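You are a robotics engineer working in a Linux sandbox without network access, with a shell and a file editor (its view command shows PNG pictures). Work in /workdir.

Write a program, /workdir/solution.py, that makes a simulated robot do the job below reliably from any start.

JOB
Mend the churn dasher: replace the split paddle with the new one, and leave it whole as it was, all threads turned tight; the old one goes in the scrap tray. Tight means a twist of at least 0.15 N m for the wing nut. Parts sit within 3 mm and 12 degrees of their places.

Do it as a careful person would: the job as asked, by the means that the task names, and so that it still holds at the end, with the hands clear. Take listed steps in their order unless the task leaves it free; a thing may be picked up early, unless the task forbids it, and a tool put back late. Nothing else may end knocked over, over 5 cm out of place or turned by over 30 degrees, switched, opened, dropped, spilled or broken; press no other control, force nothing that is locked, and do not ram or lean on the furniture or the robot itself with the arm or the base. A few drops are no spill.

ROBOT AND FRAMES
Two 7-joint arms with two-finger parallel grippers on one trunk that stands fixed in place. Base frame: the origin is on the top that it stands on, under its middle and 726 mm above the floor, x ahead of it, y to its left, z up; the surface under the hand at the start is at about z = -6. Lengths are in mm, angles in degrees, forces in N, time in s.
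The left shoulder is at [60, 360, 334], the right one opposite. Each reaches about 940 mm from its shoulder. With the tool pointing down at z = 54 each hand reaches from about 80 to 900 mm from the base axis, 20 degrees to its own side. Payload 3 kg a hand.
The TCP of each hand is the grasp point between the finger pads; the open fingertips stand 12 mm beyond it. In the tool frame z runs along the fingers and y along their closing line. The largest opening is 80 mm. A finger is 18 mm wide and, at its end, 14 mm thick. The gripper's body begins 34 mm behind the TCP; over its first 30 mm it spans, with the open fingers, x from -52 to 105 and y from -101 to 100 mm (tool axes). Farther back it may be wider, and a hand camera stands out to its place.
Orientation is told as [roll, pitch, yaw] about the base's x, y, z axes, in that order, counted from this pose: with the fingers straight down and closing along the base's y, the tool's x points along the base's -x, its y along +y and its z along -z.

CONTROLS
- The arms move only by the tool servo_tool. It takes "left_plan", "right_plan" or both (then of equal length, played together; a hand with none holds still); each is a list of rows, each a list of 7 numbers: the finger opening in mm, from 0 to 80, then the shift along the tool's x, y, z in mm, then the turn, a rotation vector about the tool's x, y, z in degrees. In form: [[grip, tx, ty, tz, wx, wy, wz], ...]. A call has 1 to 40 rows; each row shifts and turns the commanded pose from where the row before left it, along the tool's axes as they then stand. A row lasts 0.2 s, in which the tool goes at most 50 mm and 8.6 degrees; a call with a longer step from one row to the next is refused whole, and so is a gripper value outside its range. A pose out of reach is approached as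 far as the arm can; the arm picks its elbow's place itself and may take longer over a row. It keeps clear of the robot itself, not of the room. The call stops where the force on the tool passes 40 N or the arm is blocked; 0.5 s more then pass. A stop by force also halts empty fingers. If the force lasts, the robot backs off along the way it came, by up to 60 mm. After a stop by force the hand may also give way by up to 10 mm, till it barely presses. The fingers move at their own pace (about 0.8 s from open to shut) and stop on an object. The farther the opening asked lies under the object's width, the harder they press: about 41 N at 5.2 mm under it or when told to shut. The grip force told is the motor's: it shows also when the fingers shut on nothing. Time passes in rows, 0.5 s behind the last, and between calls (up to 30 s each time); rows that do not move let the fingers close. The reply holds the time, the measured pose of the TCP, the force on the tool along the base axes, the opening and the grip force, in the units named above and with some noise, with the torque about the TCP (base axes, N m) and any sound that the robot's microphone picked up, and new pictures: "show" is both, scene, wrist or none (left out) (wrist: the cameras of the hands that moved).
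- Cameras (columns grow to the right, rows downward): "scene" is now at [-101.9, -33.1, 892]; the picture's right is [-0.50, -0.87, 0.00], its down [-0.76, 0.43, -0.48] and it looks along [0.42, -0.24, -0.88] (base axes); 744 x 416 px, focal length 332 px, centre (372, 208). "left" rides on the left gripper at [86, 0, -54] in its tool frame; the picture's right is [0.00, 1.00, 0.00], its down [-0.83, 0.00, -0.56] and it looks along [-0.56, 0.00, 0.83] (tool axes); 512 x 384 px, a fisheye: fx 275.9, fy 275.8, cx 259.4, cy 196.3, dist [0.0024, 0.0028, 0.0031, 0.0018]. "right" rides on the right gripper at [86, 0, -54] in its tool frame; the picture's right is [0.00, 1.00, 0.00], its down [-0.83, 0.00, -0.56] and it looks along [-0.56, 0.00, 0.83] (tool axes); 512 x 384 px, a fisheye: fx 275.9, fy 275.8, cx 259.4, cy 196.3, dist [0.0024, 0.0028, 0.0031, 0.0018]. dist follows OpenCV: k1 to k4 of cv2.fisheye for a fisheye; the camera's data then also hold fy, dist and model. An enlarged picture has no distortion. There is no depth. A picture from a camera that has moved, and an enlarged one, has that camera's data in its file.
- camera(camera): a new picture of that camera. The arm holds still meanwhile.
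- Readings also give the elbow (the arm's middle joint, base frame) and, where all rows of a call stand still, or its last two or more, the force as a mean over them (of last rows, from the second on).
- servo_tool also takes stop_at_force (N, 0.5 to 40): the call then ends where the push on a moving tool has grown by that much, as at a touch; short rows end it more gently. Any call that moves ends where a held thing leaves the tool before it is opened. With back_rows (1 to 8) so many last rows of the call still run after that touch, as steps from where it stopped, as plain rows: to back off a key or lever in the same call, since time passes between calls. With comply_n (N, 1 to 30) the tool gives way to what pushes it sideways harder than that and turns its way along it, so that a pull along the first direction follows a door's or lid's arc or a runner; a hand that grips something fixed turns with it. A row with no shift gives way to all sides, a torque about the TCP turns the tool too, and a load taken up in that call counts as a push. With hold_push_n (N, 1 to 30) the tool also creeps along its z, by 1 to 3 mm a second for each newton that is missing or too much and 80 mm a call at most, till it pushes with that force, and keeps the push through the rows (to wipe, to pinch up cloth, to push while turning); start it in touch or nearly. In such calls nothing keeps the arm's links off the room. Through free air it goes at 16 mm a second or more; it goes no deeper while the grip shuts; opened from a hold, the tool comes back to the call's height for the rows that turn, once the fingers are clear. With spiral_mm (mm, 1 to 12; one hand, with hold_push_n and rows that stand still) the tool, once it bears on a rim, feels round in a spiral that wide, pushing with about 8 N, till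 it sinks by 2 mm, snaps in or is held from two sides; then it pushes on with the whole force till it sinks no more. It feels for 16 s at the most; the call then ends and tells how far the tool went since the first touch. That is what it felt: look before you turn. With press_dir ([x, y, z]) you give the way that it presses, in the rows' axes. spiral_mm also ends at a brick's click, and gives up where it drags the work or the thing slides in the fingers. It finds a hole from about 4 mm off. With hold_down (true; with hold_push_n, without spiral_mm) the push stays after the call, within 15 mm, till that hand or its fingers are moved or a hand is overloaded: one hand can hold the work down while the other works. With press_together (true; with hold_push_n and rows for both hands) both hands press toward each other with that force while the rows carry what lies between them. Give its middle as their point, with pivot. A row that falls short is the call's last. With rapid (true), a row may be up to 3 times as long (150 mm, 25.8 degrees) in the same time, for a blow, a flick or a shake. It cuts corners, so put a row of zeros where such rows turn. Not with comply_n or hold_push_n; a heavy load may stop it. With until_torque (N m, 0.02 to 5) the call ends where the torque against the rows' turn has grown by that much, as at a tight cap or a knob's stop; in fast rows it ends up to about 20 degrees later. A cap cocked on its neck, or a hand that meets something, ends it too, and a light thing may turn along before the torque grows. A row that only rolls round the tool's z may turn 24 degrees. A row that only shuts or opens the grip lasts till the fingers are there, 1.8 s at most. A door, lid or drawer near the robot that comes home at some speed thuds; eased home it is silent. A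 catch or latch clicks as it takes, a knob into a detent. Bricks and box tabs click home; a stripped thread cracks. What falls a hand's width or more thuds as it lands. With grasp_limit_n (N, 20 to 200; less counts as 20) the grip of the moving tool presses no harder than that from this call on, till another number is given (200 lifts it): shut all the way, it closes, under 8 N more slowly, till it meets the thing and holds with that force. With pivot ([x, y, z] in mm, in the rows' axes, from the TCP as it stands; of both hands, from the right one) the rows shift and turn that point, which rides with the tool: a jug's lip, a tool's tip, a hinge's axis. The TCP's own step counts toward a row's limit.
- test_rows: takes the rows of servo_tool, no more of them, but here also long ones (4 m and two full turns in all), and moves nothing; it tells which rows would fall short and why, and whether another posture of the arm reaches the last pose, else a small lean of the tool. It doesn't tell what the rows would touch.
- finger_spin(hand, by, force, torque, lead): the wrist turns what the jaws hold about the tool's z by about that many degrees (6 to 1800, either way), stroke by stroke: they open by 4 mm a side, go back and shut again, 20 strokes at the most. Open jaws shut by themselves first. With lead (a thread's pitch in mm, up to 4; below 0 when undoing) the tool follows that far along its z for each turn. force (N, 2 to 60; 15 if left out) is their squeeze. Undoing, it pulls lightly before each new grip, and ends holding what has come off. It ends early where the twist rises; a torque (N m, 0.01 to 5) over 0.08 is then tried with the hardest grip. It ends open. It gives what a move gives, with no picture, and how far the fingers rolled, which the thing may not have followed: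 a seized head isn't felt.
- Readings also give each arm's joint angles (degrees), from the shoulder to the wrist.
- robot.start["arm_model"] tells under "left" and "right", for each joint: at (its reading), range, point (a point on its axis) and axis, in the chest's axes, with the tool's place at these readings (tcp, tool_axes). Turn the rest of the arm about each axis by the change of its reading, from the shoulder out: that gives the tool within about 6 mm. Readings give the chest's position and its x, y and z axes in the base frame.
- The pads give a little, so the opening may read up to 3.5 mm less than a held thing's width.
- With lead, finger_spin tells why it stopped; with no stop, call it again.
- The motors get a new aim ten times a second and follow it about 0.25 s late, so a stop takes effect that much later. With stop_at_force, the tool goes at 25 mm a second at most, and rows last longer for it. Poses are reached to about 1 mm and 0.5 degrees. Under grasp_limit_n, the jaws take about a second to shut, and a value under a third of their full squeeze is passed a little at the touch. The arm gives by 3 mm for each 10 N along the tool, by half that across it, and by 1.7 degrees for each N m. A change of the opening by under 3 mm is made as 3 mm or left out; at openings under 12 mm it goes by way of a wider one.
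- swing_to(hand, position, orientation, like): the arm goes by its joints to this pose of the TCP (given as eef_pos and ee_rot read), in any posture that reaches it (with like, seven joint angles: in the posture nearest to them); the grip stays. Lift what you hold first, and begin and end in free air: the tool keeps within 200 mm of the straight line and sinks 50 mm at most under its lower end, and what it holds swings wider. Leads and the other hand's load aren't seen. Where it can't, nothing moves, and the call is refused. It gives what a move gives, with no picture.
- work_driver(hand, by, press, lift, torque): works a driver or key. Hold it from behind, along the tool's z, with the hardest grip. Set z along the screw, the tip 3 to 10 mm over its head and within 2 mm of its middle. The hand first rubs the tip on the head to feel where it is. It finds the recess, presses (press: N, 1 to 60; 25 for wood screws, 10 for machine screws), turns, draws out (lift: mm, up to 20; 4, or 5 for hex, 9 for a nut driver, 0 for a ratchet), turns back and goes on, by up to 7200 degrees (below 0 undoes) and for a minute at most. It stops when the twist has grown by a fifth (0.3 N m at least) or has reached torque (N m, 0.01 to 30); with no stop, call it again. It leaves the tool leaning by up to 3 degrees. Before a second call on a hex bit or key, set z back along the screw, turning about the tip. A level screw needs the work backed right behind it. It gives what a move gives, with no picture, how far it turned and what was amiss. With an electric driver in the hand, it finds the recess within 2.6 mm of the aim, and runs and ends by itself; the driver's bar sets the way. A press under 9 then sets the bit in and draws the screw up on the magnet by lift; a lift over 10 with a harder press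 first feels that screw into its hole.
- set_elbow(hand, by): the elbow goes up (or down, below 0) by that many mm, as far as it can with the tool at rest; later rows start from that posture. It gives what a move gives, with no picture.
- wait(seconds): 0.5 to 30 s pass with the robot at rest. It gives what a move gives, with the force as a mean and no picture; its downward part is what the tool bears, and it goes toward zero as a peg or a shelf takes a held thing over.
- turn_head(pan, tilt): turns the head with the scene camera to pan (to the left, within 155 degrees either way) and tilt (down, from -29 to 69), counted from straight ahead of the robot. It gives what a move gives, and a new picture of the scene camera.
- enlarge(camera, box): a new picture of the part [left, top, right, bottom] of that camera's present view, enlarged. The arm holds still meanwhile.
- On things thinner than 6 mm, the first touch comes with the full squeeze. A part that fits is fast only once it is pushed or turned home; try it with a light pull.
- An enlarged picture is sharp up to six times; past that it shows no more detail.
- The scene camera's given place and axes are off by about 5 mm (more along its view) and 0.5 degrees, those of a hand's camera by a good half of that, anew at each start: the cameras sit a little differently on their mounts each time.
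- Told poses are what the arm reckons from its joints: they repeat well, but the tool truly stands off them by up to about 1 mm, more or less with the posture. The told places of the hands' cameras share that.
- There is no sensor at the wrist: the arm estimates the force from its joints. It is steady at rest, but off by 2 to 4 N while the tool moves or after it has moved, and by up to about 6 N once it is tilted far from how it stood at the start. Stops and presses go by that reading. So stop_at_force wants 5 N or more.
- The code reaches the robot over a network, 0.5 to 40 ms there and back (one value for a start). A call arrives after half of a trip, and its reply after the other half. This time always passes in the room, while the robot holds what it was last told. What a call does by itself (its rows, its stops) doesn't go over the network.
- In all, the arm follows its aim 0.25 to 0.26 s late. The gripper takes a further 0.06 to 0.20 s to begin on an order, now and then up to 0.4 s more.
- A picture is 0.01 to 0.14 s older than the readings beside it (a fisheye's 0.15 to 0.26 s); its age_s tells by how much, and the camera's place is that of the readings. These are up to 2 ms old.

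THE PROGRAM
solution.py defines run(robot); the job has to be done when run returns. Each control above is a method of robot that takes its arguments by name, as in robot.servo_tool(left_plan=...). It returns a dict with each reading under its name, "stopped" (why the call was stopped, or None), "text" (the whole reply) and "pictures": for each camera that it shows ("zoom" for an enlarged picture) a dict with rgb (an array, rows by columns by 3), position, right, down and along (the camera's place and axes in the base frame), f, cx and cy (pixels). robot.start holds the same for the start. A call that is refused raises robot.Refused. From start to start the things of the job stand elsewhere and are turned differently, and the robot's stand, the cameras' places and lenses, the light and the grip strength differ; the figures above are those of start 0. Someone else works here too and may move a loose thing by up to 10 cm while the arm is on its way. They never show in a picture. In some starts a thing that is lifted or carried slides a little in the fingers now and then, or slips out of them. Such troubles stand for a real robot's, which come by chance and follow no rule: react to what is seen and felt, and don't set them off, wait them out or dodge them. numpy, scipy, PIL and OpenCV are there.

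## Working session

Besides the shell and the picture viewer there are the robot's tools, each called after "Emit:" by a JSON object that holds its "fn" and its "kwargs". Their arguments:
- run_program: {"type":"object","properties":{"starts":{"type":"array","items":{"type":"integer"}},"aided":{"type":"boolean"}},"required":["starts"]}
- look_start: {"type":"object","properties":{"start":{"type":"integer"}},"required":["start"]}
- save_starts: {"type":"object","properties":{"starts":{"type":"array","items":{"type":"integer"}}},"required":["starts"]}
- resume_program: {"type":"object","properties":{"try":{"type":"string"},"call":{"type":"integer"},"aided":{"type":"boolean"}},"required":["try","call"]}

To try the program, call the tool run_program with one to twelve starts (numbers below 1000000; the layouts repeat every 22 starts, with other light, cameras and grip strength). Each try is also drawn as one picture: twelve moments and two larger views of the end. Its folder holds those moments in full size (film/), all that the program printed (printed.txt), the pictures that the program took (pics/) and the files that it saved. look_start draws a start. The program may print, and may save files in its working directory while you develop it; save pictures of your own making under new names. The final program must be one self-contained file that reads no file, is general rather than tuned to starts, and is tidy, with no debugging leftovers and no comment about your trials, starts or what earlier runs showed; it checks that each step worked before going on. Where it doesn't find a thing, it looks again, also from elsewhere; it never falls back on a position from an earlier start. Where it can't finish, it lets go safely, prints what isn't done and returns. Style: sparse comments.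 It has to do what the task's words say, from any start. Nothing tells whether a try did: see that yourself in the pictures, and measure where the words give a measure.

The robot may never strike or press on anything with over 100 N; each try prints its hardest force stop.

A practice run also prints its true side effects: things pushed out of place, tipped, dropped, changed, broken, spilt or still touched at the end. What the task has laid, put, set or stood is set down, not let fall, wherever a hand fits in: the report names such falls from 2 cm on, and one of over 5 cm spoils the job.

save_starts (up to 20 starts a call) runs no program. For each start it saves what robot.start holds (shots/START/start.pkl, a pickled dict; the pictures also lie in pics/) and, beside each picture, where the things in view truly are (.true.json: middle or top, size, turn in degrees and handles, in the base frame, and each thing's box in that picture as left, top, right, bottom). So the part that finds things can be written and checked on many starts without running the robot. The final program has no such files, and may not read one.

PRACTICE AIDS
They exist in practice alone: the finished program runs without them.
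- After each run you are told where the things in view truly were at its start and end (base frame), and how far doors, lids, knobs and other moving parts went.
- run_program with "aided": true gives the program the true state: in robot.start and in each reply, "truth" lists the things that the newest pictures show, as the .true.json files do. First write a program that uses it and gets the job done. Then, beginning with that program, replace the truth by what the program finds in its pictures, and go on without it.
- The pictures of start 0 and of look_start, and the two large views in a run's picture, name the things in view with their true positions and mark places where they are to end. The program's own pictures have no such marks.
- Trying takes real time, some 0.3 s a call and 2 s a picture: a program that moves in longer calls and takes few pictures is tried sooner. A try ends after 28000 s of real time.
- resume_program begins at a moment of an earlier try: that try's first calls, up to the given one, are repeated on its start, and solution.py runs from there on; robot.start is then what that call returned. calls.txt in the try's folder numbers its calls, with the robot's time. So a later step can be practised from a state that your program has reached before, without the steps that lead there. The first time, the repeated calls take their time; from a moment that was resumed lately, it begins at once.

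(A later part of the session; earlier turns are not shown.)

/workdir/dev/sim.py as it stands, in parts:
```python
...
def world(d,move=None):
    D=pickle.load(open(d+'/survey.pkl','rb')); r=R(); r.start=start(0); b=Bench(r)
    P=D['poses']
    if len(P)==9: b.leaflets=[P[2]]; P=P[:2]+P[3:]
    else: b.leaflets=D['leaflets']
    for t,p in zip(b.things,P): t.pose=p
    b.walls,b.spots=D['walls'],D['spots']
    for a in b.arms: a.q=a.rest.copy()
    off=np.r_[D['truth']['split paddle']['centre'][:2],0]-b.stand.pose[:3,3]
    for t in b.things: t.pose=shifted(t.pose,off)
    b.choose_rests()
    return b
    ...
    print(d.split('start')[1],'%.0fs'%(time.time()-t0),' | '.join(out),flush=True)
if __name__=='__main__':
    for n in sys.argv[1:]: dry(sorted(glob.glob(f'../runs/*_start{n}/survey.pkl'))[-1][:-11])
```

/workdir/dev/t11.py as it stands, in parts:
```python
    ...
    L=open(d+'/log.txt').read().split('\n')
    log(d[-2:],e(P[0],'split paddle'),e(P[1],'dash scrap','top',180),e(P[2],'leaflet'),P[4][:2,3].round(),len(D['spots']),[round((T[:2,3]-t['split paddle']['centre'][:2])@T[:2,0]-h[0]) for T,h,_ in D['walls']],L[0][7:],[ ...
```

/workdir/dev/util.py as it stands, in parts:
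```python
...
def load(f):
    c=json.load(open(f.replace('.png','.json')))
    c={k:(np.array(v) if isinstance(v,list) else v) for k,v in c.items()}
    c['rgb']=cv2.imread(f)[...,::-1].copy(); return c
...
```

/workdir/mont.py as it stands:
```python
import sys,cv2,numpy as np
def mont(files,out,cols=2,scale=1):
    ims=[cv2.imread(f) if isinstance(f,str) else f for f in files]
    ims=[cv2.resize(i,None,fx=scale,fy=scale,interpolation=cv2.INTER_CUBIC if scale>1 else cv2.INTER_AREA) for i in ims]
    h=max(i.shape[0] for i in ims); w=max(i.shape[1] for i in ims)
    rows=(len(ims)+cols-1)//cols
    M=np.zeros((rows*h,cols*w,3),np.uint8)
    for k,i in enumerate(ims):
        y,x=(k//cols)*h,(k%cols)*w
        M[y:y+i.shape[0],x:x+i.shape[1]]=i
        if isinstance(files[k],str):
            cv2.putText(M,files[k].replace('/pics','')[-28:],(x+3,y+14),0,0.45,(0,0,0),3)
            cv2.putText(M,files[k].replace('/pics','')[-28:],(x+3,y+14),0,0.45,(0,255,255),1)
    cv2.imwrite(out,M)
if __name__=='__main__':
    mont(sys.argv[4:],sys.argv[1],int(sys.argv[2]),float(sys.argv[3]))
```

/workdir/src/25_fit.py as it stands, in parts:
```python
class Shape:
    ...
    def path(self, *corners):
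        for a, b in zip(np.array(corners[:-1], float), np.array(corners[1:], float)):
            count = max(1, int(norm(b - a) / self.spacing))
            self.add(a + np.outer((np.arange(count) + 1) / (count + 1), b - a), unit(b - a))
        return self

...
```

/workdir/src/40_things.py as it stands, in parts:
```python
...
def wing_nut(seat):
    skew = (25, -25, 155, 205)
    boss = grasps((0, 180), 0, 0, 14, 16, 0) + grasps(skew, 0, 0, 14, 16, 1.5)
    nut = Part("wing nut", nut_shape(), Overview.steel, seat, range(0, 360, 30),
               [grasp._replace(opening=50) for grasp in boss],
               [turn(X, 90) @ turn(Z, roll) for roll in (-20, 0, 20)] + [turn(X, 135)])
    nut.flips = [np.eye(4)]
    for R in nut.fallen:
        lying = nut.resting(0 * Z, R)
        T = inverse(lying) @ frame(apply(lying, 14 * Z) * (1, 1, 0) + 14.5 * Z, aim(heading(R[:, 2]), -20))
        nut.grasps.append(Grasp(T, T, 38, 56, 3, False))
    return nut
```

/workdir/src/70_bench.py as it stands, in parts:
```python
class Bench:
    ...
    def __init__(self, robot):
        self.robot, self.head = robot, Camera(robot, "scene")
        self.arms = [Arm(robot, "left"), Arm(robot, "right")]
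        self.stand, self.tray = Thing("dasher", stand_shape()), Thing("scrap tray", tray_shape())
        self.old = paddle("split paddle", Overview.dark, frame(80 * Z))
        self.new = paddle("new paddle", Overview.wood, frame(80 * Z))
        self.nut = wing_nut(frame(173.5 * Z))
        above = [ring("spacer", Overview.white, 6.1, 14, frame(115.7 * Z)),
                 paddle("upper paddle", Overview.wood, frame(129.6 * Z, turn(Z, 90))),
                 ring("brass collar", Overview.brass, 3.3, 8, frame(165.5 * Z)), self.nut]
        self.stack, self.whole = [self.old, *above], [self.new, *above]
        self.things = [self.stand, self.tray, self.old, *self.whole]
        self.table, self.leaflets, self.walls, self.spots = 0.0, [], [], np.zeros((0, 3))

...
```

View /workdir/v/a.png

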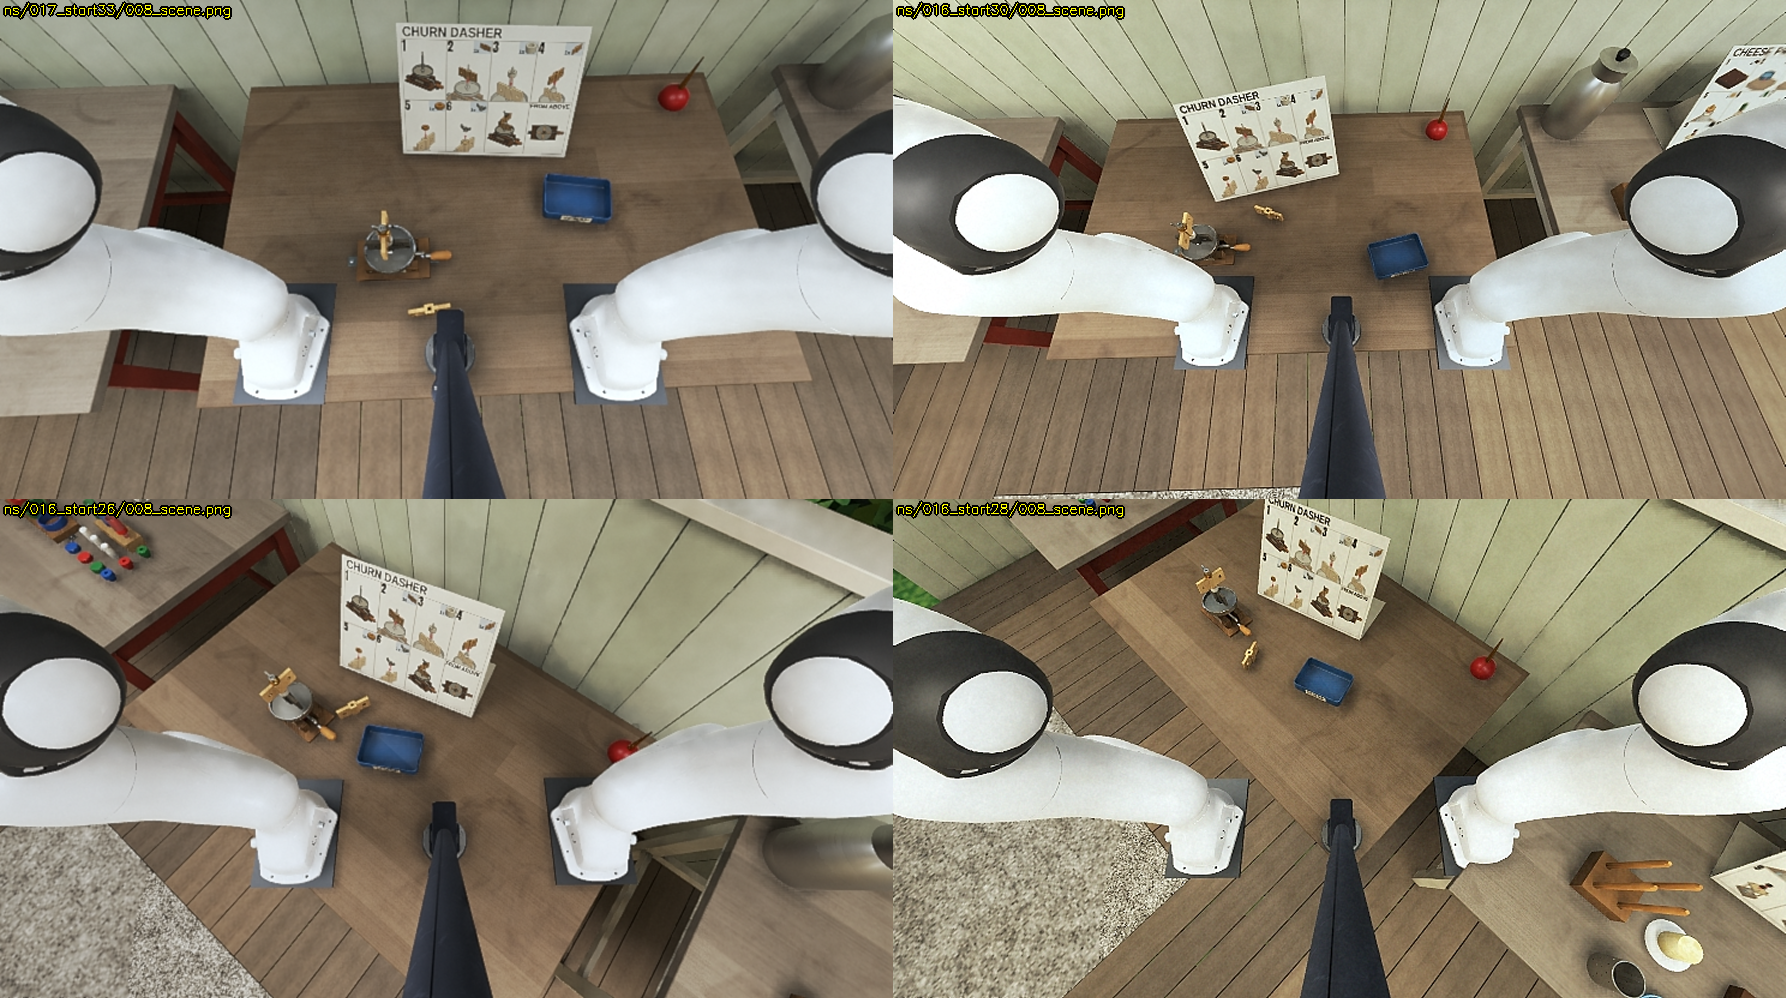

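```bash
cd /workdir/dev; cat > configs.py <<'E'
from util import *
import re
def config(i):
    d={}
    for f in glob.glob(f'../shots/{i}/pics/*.true.json'):
        for o in json.load(open(f))['things']:
            c=o.get('centre') or o.get('top'); k=o['name']
            if k=='paddle' and c[2]<50: k='new'
            d[k]=(round(c[0]),round(c[1]),round(o.get('yaw',o.get('turn',0))))
    return dict(das=d.get('split paddle') or d.get('wing nut'),new=d.get('new'),tray=d.get('scrap tray') or d.get('dash scrap'),leaf=d.get('leaflet'))
def configs():
    C=[]
    for i in sorted(int(os.path.basename(d)) for d in glob.glob('../shots/*')):
        c=config(i)
        for o in C:
            if o['n'][0]%22==i%22 and all(c[k] is None or o[k] is None or np.abs(np.subtract(c[k],o[k])).max()<8 for k in c):
                o['n'].append(i); o.update({k:v for k,v in c.items() if v}); break
        else: C.append(dict(c,n=[i]))
    return sorted(C,key=lambda c:c['n'][0]%22)
if __name__=='__main__':
    for c in configs(): print(c['n'][0]%22,*[str(v).replace(' ','') for v in c.values()])
E
python3 configs.py
```

```text
0 (147,-93,-40) (309,-261,-102) (531,-424,-14) (522,-99,-34) [0,110,132,154]
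1 (328,351,-128) (47,131,-125) (63,-138,-122) (479,60,-108) [1,111,133,155]
2 (110,-88,-39) (246,-361,55) (452,-523,-14) (536,-160,-40) [2,112,134,156]
3 (124,-107,-41) (265,-57,109) (543,-389,-32) (569,-18,-53) [3,113,135,157]
4 (353,399,-128) (361,248,119) (235,138,-100) (510,74,-114) [4,158]
4 (424,407,-128) (431,257,119) (306,147,-100) (580,82,-114) [114,136]
5 (242,121,-94) (182,-57,-147) (300,-348,-110) (538,-223,-102) [5,115,137,159]
6 (97,-97,-45) (203,-280,-110) (442,-383,-28) (429,-21,-31) [6,116,138]
7 (275,367,-93) (178,185,-130) (150,-114,-80) (563,97,-85) [7,117,139]
8 (106,-96,-43) (321,-140,-66) (499,-526,-31) (457,3,-30) [8,118]
8 (242,414,-88) (363,231,-111) (216,-168,-76) (560,235,-75) [140]
9 (287,274,-97) (173,37,43) (116,-168,-113) (560,-64,-107) [9,119,141]
10 (459,405,-133) (517,257,113) (279,184,-112) (593,-7,-122) [10]
10 (388,403,-133) (447,255,113) (208,182,-112) (523,-9,-122) [120,142]
11 (216,132,-88) (91,45,-80) (369,-310,-97) (602,-92,-92) [11,121,143]
12 (225,198,-96) (336,155,98) (172,-199,-82) None [12,100,144]
12 (235,298,-96) (346,255,98) (183,-99,-82) (625,139,-99) [122]
13 (217,105,-94) (165,-151,-105) (307,-303,-62) (576,-124,-80) [13,101,123,145]
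14 (390,406,-132) (243,283,-131) (116,102,-133) (465,112,-129) [14,102,124,146]
15 (123,-79,-38) (271,-135,110) (514,-271,-38) (566,-16,-50) [15,103,125,147]
16 (228,152,-87) (152,-28,108) (252,-398,-117) (566,59,-74) [16,104,126,148]
17 (124,-99,-39) (285,-162,124) (547,-372,-53) (552,10,-39) [17,105,127,149]
18 (115,-87,-40) (329,-366,109) (526,-427,-47) (517,-64,-58) [18,106,128,150]
19 (267,168,-93) (84,-81,107) (259,-421,-128) (597,28,-96) [19,151]
19 (271,268,-93) (89,19,107) (264,-321,-128) (602,128,-96) [107,129]
20 (258,163,-94) (218,-118,-70) (354,-336,-63) (556,38,-81) [20,108,130,152]
21 (70,-153,88) (107,36,-8) (216,279,85) None [21,109,131,153]
```

```bash
cd /workdir && wc -l src/*.py && cat src/00_head.py src/10_kin.py src/15_solid.py
```

```text
   86 src/00_head.py
  113 src/10_kin.py
   26 src/15_solid.py
   46 src/20_cam.py
  130 src/25_fit.py
   85 src/30_shapes.py
  111 src/35_spot.py
   92 src/40_things.py
  141 src/50_arm.py
  144 src/60_room.py
  255 src/70_bench.py
  106 src/80_plan.py
  379 src/90_job.py
 1714 total
"""Mend the churn dasher: strip the shaft, scrap the split paddle, rebuild with the new one."""
import warnings
from collections import namedtuple
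from contextlib import contextmanager, suppress
from itertools import product

import cv2
import numpy as np
from scipy import ndimage
from scipy.spatial.transform import Rotation

X, Y, Z = np.eye(3)
DOWN = np.diag([-1.0, 1.0, -1.0])
REST = (24, -15, 0, 50, 0, 110, 0)  # joint angles that lift an arm out of the head camera's way
TIP = 182.5  # height of the shaft's tip over the table
PITCH = 1.0
GRIP = 30
TIGHT = 0.15
GOOD_FIT = 0.4
PANS = (0, 60, -60, 140, -140)


class Trouble(Exception):
    """The job cannot be finished."""


class Setback(Exception):
    """A step went wrong and can be tried again after a fresh look."""

    def __init__(self, reason, dropped=None):
        super().__init__(reason)
        self.dropped = dropped


def turn(axis, degrees):
    return Rotation.from_rotvec(np.radians(degrees) * np.asarray(axis, float)).as_matrix()


def frame(p=(0, 0, 0), R=np.eye(3)):
    T = np.eye(4)
    T[:3, :3], T[:3, 3] = R, p
    return T


def inverse(T):
    return frame(-T[:3, :3].T @ T[:3, 3], T[:3, :3].T)


def apply(T, points):
    return np.asarray(points, float) @ T[:3, :3].T + T[:3, 3]


def shifted(T, by):
    return frame(T[:3, 3] + by, T[:3, :3])


def rotvec(R):
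    return Rotation.from_matrix(R).as_rotvec(degrees=True)


def heading(v):
    return np.degrees(np.arctan2(v[1], v[0]))


def wrap(angle, period=360):
    return (angle + period / 2) % period - period / 2


def unit(v):
    return v / np.maximum(np.linalg.norm(v, axis=-1, keepdims=True), 1e-9)


def norm(v):
    return np.linalg.norm(v, axis=-1)


def between(A, B, share):
    w = rotvec(A[:3, :3].T @ B[:3, :3])
    return frame(A[:3, 3] + share * (B[:3, 3] - A[:3, 3]), A[:3, :3] @ turn(w, share))


def aim(yaw, lean):
    """Tool axes with the camera toward the heading yaw, and the fingers leaning that way."""
    return turn(Z, yaw + 180) @ turn(Y, lean) @ DOWN


# Balls that cover each link: x, y, z, radius in the link's frame. The last link is the tool.
LINK_BALLS = [
    [(0, -75, 0, 58), (0, -25, 0, 62), (0, -35, -65, 60), (0, 0, -130, 62), (0, 0, -180, 62)],
    [(0, 0, 25, 62), (0, 0, 75, 58), (0, -65, 35, 60), (0, -130, 0, 62), (0, -180, 0, 60)],
    [(0, 0, -100, 60), (25, 10, -55, 62), (82, 60, 0, 55), (82, 20, 0, 56)],
    [(0, 0, 20, 56), (0, 0, 60, 55), (-50, 45, 15, 62), (-82, 95, 0, 60)],
    [(0, 0, -235, 60), (0, 25, -190, 58), (0, 65, -145, 40), (0, 88, -100, 36), (0, 92, -55, 42),
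     (0, 78, 0, 56), (0, 45, 0, 55)],
    [(0, 0, 5, 52), (45, 5, 0, 55), (88, 35, 0, 52), (88, -15, 0, 52)],
    [(0, 0, -135, 50), (0, 65, -125, 30), (0, -65, -125, 30), (0, -92, -108, 14), (0, 92, -108, 14)]
    + [(0, y, -76, r) for y, r in ((-78, 26), (-42, 29), (0, 34), (42, 29), (78, 26))]
    + [(0, y, -51, 21) for y in range(-84, 85, 24)]
    + [(-34, 0, -63, 23), (92, 0, -63, 20), (68, 0, -76, 12), (46, 0, -86, 12)],
]
LINKS = [(0, 0, 0), (0, 0, -90), (0, 316, 90), (82.5, 0, 90), (-82.5, 384, -90), (0, 0, 90), (88, 0, 90)]
SPARE = np.array([13, 10, 14, 13, 11, 8, 7])  # how far from its limits each joint ends a swing


def angle_about(axis, a, b):
    return np.degrees(np.arctan2((np.cross(a, b) * axis).sum(-1), (a * b).sum(-1)))


class Kinematics:
    """Forward and closed-form inverse kinematics of one arm, in the joint angles that it reports."""

    def __init__(self, start, hand):
        model = start["arm_model"][hand]
        self.low, self.high = np.array(model["range"]).T
        self.shoulder = np.add(start["chest position"], model["point"][0])
        side = np.sign(model["axis"][0][2])
        self.sign = np.array([side, 1, side, -1, side, -1, side])
        self.offset = np.array([0, 0, 0, 0, 0, 180, 0])

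    def frames(self, q):
        angles = np.radians(np.atleast_2d(q) * self.sign + self.offset)
        T, out = frame(self.shoulder), []
        for (a, d, twist), angle in zip(LINKS, angles.T):
            c, s = np.cos(angle), np.sin(angle)
            ct, st = np.cos(np.radians(twist)), np.sin(np.radians(twist))
            step = np.zeros((len(angle), 4, 4))
            step[:, :3, 0] = np.c_[c, s * ct, s * st]
            step[:, :3, 1] = np.c_[-s, c * ct, c * st]
            step[:, :3, 2] = 0, -st, ct
            step[:, :, 3] = a, -d * st, d * ct, 1
            T = T @ step
            out.append(T)
        out[-1] = T @ frame((0, 0, 207), np.diag([-1, -1, 1]))
        return out

    def postures(self, T, step=4.0):
        """All joint sets that give the tool pose T, with the last joint sampled."""
        grid = np.meshgrid(np.arange(self.low[6], self.high[6], step), (1, -1), (1, -1))
        q7, wrist_flip, shoulder_flip = (g.reshape(-1, 1) for g in grid)
        a7 = np.radians(q7 * self.sign[6])
        z7 = T[:3, 2]
        x6 = -np.cos(a7) * T[:3, 0] + np.sin(a7) * T[:3, 1]
        z6 = np.cross(z7, x6)
        reach = T[:3, 3] - 207 * z7 - 88 * x6 - self.shoulder
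        span = norm(reach)[:, None]
        u = reach / span
        upper, fore = np.hypot(316, 82.5), np.hypot(384, 82.5)
        with np.errstate(invalid="ignore", divide="ignore"):
            at_wrist = np.arccos((span**2 + fore**2 - upper**2) / (2 * span * fore)) + np.arctan2(82.5, 384)
            at_shoulder = np.arccos((span**2 + upper**2 - fore**2) / (2 * span * upper)) + np.arctan2(82.5, 316)
            flat = u - z6 * (u * z6).sum(1, keepdims=True)
            swing = wrist_flip * np.arccos(np.cos(at_wrist) / norm(flat)[:, None])
        z5 = np.cos(swing) * unit(flat) + np.sin(swing) * np.cross(z6, unit(flat))
        out = unit(u * np.cos(at_wrist) - z5)
        z3 = u * np.cos(at_shoulder) + out * np.sin(at_shoulder)
        z4 = np.cross(u, out)
        z2 = shoulder_flip * unit(np.cross(Z, z3))
        angles = np.c_[angle_about(Z, Y, z2), angle_about(z2, Z, z3), angle_about(z3, z2, -z4),
                       angle_about(z4, z3, z5), angle_about(z5, z4, z6), angle_about(z6, -z5, z7), np.degrees(a7)]
        middle = (self.low + self.high) / 2
        q = middle + wrap((angles - self.offset) * self.sign - middle)
        return q[self.easy(q)]

    def slack(self, q):
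        return np.minimum(q - self.low, self.high - q).min(-1)

    def easy(self, q):
        return ((q > self.low + SPARE) & (q < self.high - SPARE)).all(-1)

    def follow(self, q, T):
        """Moves each posture in q to the nearby pose T by the least joint motion; also tells the miss."""
        q = np.array(q, float, ndmin=2)
        for _ in range(8):
            F = np.stack(self.frames(q), 1)
            tool = F[:, -1]
            twist = Rotation.from_matrix(T[:3, :3] @ tool[:, :3, :3].transpose(0, 2, 1)).as_rotvec()
            error = np.c_[(T[:3, 3] - tool[:, :3, 3]) / 300, twist]
            if np.abs(error).max() < 2e-3:
                break
            axes = F[:, :, :3, 2] * self.sign[:, None]
            J = np.concatenate([np.cross(axes, tool[:, None, :3, 3] - F[:, :, :3, 3]) / 300, axes], 2)
            for _ in range(2):
                step = (J @ np.linalg.solve(J.transpose(0, 2, 1) @ J + 1e-3 * np.eye(6), error[..., None]))[..., 0]
                J[np.where(step > 0, q >= self.high, q <= self.low)] = 0
            step /= np.maximum(1, np.abs(step).max(1, keepdims=True) / 0.4)
            q = np.clip(q + np.degrees(step), self.low, self.high)
        return q, 300 * np.abs(error).max(1)

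    def balls(self, q, extra=()):
        """Centres (postures x balls x 3), radii and link numbers; extra balls ride on the tool."""
        centres, radii, links = [], [], []
        for link, (F, balls) in enumerate(zip(self.frames(q), LINK_BALLS)):
            balls = np.array(balls + (list(extra) if link == 6 else []), float)
            centres.append(balls[:, :3] @ F[:, :3, :3].transpose(0, 2, 1) + F[:, None, :3, 3])
            radii.append(balls[:, 3])
            links += [link] * len(balls)
        return np.concatenate(centres, 1), np.concatenate(radii), np.array(links)


def block(x, y, z, T=np.eye(4), rounding=0.0):
    """A box given by its three ranges in the frame T; rounding rounds its upright edges."""
    ranges = np.array([x, y, z], float)
    return T @ frame(ranges.mean(1)), np.ptp(ranges, axis=1) / 2, rounding


def drum(radius, z, T=np.eye(4)):
    return block((-radius, radius), (-radius, radius), z, T, radius)


def placed(T, solids):
    return [(T @ own, half, rounding) for own, half, rounding in solids]


def distance(points, solids):
    """Signed distance from each point to the nearest solid."""
    flat = np.asarray(points, np.float32).reshape(-1, 3).T
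    least = np.full(flat.shape[1], 1e4, np.float32)
    for T, half, rounding in solids:
        back = inverse(T).astype(np.float32)
        x, y, z = np.abs(back[:3, :3] @ flat + back[:3, 3:]) - np.float32(half - (rounding, rounding, 0))[:, None]
        side = np.hypot(np.maximum(x, 0), np.maximum(y, 0)) + np.minimum(np.maximum(x, y), 0) - np.float32(rounding)
        least = np.minimum(least, np.hypot(np.maximum(side, 0), np.maximum(z, 0)) + np.minimum(np.maximum(side, z), 0))
    return least.reshape(np.shape(points)[:-1])
```

```bash
cd /workdir && cat src/90_job.py
```

```text
class Mender:
    """Works through the job, choosing each step from the state of the bench."""

    def __init__(self, robot):
        self.bench = Bench(robot)
        self.arm, self.fumbles = self.bench.arms[0], 0
        self.tight = self.checked = False

    def left_to_do(self):
        bench = self.bench
        jobs = ["put the split paddle in the scrap tray"] * (not bench.scrapped())
        jobs += [f"fit the {part.name}" for part in bench.whole if part not in bench.stack]
        return jobs + ["tighten the wing nut"] * (not self.tight) + ["check the dasher"] * (not self.checked)

    def work(self):
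        self.prepare()
        setbacks = 0
        while self.left_to_do():
            try:
                self.step()
            except Setback as setback:
                print(f"Trying again: {setback}.")
                log("SETBACK", setback)
                if setback.dropped:
                    self.look_on_shaft(setback.dropped)
                self.arm.shunned.append(self.arm.goal)
                self.fumbles, setbacks = self.fumbles + 1, setbacks + 1
                if setbacks > 25:
                    raise Trouble(setback) from None

    def prepare(self):
        bench = self.bench
        for arm in bench.arms:
            arm.swing((arm.q + arm.rest) / 2)
            arm.swing(arm.rest)
        bench.survey()
        rough = bench.stand.pose[:3, 3]
        for yaws in (range(0, 360, 30), [0], [90], [180], [270]):
            if self.look_at(rough + 140 * Z, 260, yaws) and bench.locate(self.arm):
                return bench.realign(bench.stand.pose[:3, 3] - rough)
        raise Trouble("the hand cameras do not find the dasher")

    def step(self):
        bench, held = self.bench, self.arm.load
        lost = [thing for thing in bench.things if thing.pose is None and thing is not held]
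        stripped = bench.stack == bench.whole[:len(bench.stack)]
        if lost:
            self.find(lost[0])
        elif held is bench.old or not (held or bench.scrapped() or bench.stack[1:] and not stripped):
            self.scrap()
        elif not stripped or held and (held is not bench.whole[len(bench.stack)] or self.fumbles > 1):
            self.set_aside(held or bench.stack[-1])
        elif bench.stack != bench.whole:
            self.put_on(bench.whole[len(bench.stack)])
        elif not self.tight:
            self.work_nut(-1, self.do_up)
        else:
            self.check()

    def swing(self, arm, goal):
        """Takes the arm to the posture; the way is planned anew whenever the arm has strayed from it."""
        space = self.bench.space(arm, resting=False)
        extra = finger_balls(arm.width) + (load_balls(arm.load, arm.held) if arm.load else [])
        stops = Route(space, arm.q, goal, extra).postures()
        for _ in range(25):
            q = stops.pop(0)
            arm.swing(q, space)
            log("swing", arm.name, q, np.abs(arm.q - q).max(), arm.stray(q), arm.q)
            if not stops:
                return
            if arm.stray(q) > 20:
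                stops = Route(space, arm.q, goal, extra).postures()
        raise Setback(f"the {arm.name} arm does not keep to its way")

    def rest(self, *but):
        for arm in self.bench.arms:
            if arm not in but and np.abs(arm.q - arm.rest).max() > 12:
                self.swing(arm, arm.rest)

    def travel(self, arm, goal):
        self.rest(arm)
        self.arm, arm.goal = arm, goal
        if not arm.calibrated and not arm.load:
            arm.calibrate()
        self.swing(arm, goal)

    def look_at(self, point, span, yaws, leans=(-15, 0)):
        plan = Planner(self.bench, None).vantage(point, span, yaws, leans)
        if plan.pick is not None:
            self.travel(plan.arm, plan.pick)
        return plan.pick is not None

    @contextmanager
    def reaching(self, opening):
        """However the work below ends, the hand rises to its present height, opened unless it holds a part."""
        arm, height = self.arm, self.arm.T[2, 3]
        try:
            yield
        finally:
            if not arm.load and arm.opening != opening:
                arm.grip(opening)
            top = shifted(arm.T, max(height - arm.T[2, 3], 0) * Z)
            if all(arm.feel(top, force=12) for _ in range(3)):
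                raise Trouble(f"the {arm.name} hand is caught")

    def look_on_shaft(self, part):
        """A part that was let go or lost over the shaft counts as fitted if it is seen on its seat."""
        bench = self.bench
        if norm(self.arm.T[:2, 3] - bench.tip()[:2]) < 60:
            part.pose = None if part is bench.nut else bench.stand.pose @ part.seat
            if bench.sight_nut(self.arm) if part is bench.nut else bench.sight(self.arm, part, 3):
                bench.stack.append(part)

    def leads(self, thing):
        """Places to search for a lost thing, the likeliest first."""
        bench, last = self.bench, thing.last * (1, 1, 0)
        if bench.spot(thing, self.arm, self.arm.view(), last):
            yield thing.centre()
        yield last
        for pan in PANS:
            self.rest()
            if bench.spot(thing, bench.head, bench.face(pan), last):
                yield thing.centre()
        for reach, yaw in product((120, 350), range(0, 360, 60)):
            yield last + turn(Z, yaw) @ X * reach

    def find(self, thing):
        """A thing counts as found once two looks from different places agree."""
        for point in self.leads(thing):
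            for span in (230, 180):
                thing.pose = None
                with suppress(Setback):
                    if self.look_at(point, span + thing.size, range(0, 360, 30), (0, 20)):
                        self.bench.spot(thing, self.arm, self.arm.view(), point)
                if thing.pose is None:
                    break
                if norm((thing.centre() - point)[:2]) < 20:
                    return
                point = thing.centre()
        raise Trouble(f"the {thing.name} is nowhere to be seen")

    def fetch(self, part, targets):
        """Gets the part into a hand and carries it to over one of the targets, by way of the table if need be."""
        for _ in range(6):
            if self.arm.load is not part and part.pose is None:
                self.find(part)
            plan = Planner(self.bench, part).toward(targets)
            log("plan", part.name, plan.cost, plan.arm.name, plan.grasp.T[:3, 3], plan.grasp.T[2, 2], plan.target[:3, 3])
            if self.arm.load is not part:
                self.pick(part, plan)
            self.travel(plan.arm, plan.place)
            if any(plan.target is target for _, target in targets):
                return plan
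            self.put_down(plan)
        raise Trouble(f"no hand gets a good hold of the {part.name}")

    def way_in(self, part, pose, grip, opening):
        """The tool's way to the part's pose as it has just been measured, once it proves to be free."""
        way = self.bench.way_in(part, pose, grip)[1:]
        self.bench.space(self.arm, part).confirm(way, opening)
        return way

    def pick(self, part, plan):
        bench, arm, grasp = self.bench, plan.arm, plan.grasp
        part.pose = plan.source
        self.travel(arm, plan.pick)
        arm.grip(grasp.opening)
        with self.reaching(grasp.opening):
            for reach in (12, 4):
                if part in bench.stack:
                    bench.sight_shaft(arm)
                elif not bench.sight(arm, part, reach):
                    raise Setback(f"the {part.name} is not where it was")
                way = self.way_in(part, part.pose, grasp.take, grasp.opening)
                arm.move(way[0])
            arm.feel(shifted(way[-1], 6 * Z))
            arm.feel(shifted(way[-1], -2.5 * Z * (part.pose[2, 2] < 0.5)), 1.5, 6)
            self.close(way[-1], grasp, part)
            arm.hold(part, grasp)
            self.fumbles = 0
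            if part in bench.stack:
                bench.stack.remove(part)

    def close(self, T, grasp, part):
        arm = self.arm
        if norm(arm.T[:3, 3] - T[:3, 3] + Z) < 3.5:
            arm.grip(0)
        log('gripped', arm.width, arm.T[:3, 3] - T[:3, 3])
        if not (grasp.width - 3.5 if grasp.neat else 3) < arm.width < grasp.width + 2.5:
            raise Setback(f"the fingers missed the {part.name}")

    def unspun(self, target):
        """The target, turned about the upright to how the held part points now."""
        spin = rotvec((self.arm.T @ self.arm.held)[:3, :3] @ target[:3, :3].T)[2]
        return frame(target[:3, 3], turn(Z, spin) @ target[:3, :3])

    def lower(self, T, leeway):
        """Lowers the held part until it bears on something; true if that is within leeway of the tool pose T."""
        arm = self.arm
        for _ in range(3):
            if arm.T[2, 3] > T[2, 3] + leeway + 5 and arm.feel(shifted(T, (leeway + 2) * Z)):
                log("bumped", arm.T[:3, 3] - T[:3, 3], arm.force)
                continue
            touched = arm.feel(shifted(T, -(leeway + 4) * Z), 1.2, 6)
            log("lowered", touched, arm.T[:3, 3] - T[:3, 3], arm.force)
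            if arm.T[2, 3] < T[2, 3] + 1.5:
                return touched
        return arm.T[2, 3] < T[2, 3] + leeway

    def put_down(self, plan):
        bench, arm, part = self.bench, self.arm, self.arm.load
        leeway = 4 if bench.inspect(arm) else 12
        T = self.way_in(part, self.unspun(plan.target), inverse(arm.held), plan.grasp.opening)[-1]
        with self.reaching(plan.grasp.opening):
            arm.move(shifted(T, 55 * Z))
            if not self.lower(T, leeway + 3 * self.fumbles):
                bench.spots = bench.spots[norm(bench.spots[:, :2] - T[:2, 3]) > 50]
                if part is bench.old:
                    bench.tray.lose(bench.tray.pose)
                raise Setback(f"the {part.name} found no footing")
            arm.load, part.pose = None, arm.T @ arm.held
        if abs(part.pose[2, :3]).max() < 0.98:
            part.lose(part.pose)
        else:
            bench.sight(arm, part, 4)

    def set_aside(self, part):
        if part is self.bench.nut and part in self.bench.stack:
            self.work_nut(1, self.undo)
        self.put_down(self.fetch(part, self.bench.parking(part)))

    def scrap(self):
        bench, tray = self.bench, self.bench.tray
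        plan, expected = self.fetch(bench.old, bench.in_tray(bench.old)), tray.pose
        if not bench.sight(self.arm, tray, 25):
            raise Setback("the scrap tray is not where it was")
        self.put_down(plan._replace(target=tray.pose @ inverse(expected) @ plan.target))

    def put_on(self, part):
        bench = self.bench
        plan = self.fetch(part, [(0, bench.stand.pose @ part.seat @ spin) for spin in part.turns])
        arm, seat = self.arm, inverse(bench.stand.pose) @ plan.target
        if part is bench.nut:
            arm.roll(90)
        with self.reaching(plan.grasp.opening):
            bench.sight_shaft(arm)
            if not bench.inspect(arm):
                raise Setback(f"the {part.name} has shifted in the fingers")
            target = bench.stand.pose @ seat if len(part.turns) == 2 else self.unspun(bench.stand.pose @ seat)
            T = self.way_in(part, target, inverse(arm.held), plan.grasp.opening)[-1]
            over = TIP - seat[2, 3]
            arm.move(shifted(T, (over + 10) * Z))
            for height in (5, 3, 2):
                arm.move(shifted(T, (over + height) * Z))
                log("hover", arm.T[:3, 3] - T[:3, 3] - over * Z)
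            arm.feel(shifted(T, (over - 7) * Z), 1.0, 6)
            depth = over - (arm.T[2, 3] - T[2, 3])
            log("entered", depth, arm.T[:3, 3] - T[:3, 3], arm.force)
            if depth < 1.5:
                raise Setback(f"the {part.name} missed the shaft")
            if part is bench.nut:
                self.start_thread()
            elif not self.lower(T, 3):
                raise Setback(f"the {part.name} did not go down to its seat")
            arm.load = None
        self.look_on_shaft(part)
        if part not in bench.stack:
            raise Setback(f"the {part.name} is not on its seat")

    def comes_off(self):
        """Pulls lightly at the nut in the fingers; if the thread holds it, the pull is taken back."""
        arm, start = self.arm, self.arm.T
        arm.rows([(0, 0, -1.75, 0, 0, 0)] * 2)
        log("pull", arm.T[2, 3] - start[2, 3], arm.force)
        if arm.T[2, 3] - start[2, 3] > 0.8 and not arm.feel(shifted(start, 9 * Z), 1.0, 6):
            return True
        arm.rows([(0, 0, 3, 0, 0, 0)])
        return False

    def start_thread(self):
        arm, nut = self.arm, self.bench.nut
        arm.load = None
        arm.wind(self.bench.tip(), -180, until_torque=0.6)
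        log("wound", arm.force, arm.moment)
        if self.comes_off():
            arm.load = nut
            raise Setback("the wing nut did not catch the thread")

    def work_nut(self, way, stroke):
        """Turns the nut by half turns, up the thread (way 1) or down (-1), until a stroke reports success."""
        bench, nut = self.bench, self.bench.nut
        _, arm, grasp, source, posture, *_ = Planner(bench, nut).at_nut()
        self.travel(arm, posture)
        if not bench.sight_nut(arm):
            bench.stack.remove(nut)
            raise Setback("the wing nut is not on the shaft")
        rise = np.clip(bench.rise(nut), 0, 7)
        angle = wrap(heading(nut.pose[:3, 0]) - heading(source[:3, 0]), 180)
        with self.reaching(grasp.opening):
            for _ in range(24):
                T = frame(apply(bench.stand.pose @ nut.seat, rise * Z), turn(Z, angle) @ source[:3, :3]) @ grasp.T
                arm.grip(grasp.opening)
                arm.roll(angle - wrap(heading(arm.T[:3, 0]) - heading(source[:3, 0])))
                for _ in range(3):
                    if norm(arm.T[:3, 3] - T[:3, 3]) > 1:
                        arm.feel(T)
                log("at nut", rise, arm.T[:3, 3] - T[:3, 3])
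                self.close(T, grasp, nut)
                if stroke(90 * way - angle, rise):
                    return
                rise, angle = np.clip(rise + PITCH * (90 * way - angle) / 360, 0, 7), -90 * way
            raise Setback("the wing nut turns without end")

    def undo(self, angle, rise):
        arm, nut = self.arm, self.bench.nut
        if arm.roll(angle, until_torque=2.5):
            raise Setback("the wing nut does not give")
        if rise > 3.5 and self.comes_off():
            arm.hold(nut, nut.grasps[0])
            self.bench.stack.remove(nut)
        return arm.load is nut

    def do_up(self, angle, rise):
        arm = self.arm
        if not arm.roll(angle, 23.0 if rise > 1.3 else 7.0, until_torque=0.6):
            return False
        for _ in range(6):
            arm.roll(-5, 3.0)
            loaded = arm.twist()
            arm.grip(30)
            twist = loaded - arm.twist()
            log("twist", loaded, twist)
            if twist > 1.8 * TIGHT:
                self.tight = True
                return True
            arm.grip(0)
        raise Setback("the wing nut is not tight yet")

    def check(self):
        """A nut that has bound above its seat is taken off again."""
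        bench, nut = self.bench, self.bench.nut
        for yaws in ((), range(0, 180, 30), range(180, 360, 30)):
            self.look_at(bench.tip(), 180, yaws)
            if bench.sight_nut(self.arm) and bench.rise(nut) < 2.5:
                log("final rise", bench.rise(nut))
                self.checked = True
                return
        self.tight, nut.pose = False, bench.stand.pose @ nut.seat
        self.set_aside(nut)
        raise Setback("the wing nut did not go down to its seat")

    def withdraw(self):
        """Sets down whatever is still held, and takes the hands clear."""
        arm = self.arm
        for _ in range(3):
            with suppress(Setback, Trouble):
                if arm.load:
                    self.set_aside(arm.load)
        with suppress(Setback, Trouble):
            if arm.load:
                with self.reaching(arm.width + 20):
                    arm.feel(shifted(arm.T, (self.bench.table - arm.T[2, 3]) * Z))
                    arm.load = None
        with suppress(Setback, Trouble):
            self.rest()


def run(robot):
    mender = Mender(robot)
    try:
        mender.work()
    except (Trouble, Setback, robot.Refused) as trouble:
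        log("TROUBLE", trouble)
        print(f"Stopped: {trouble}. Not done: {', '.join(mender.left_to_do())}.")
    else:
        print("The dasher is mended and the split paddle is in the scrap tray.")
    mender.withdraw()
```

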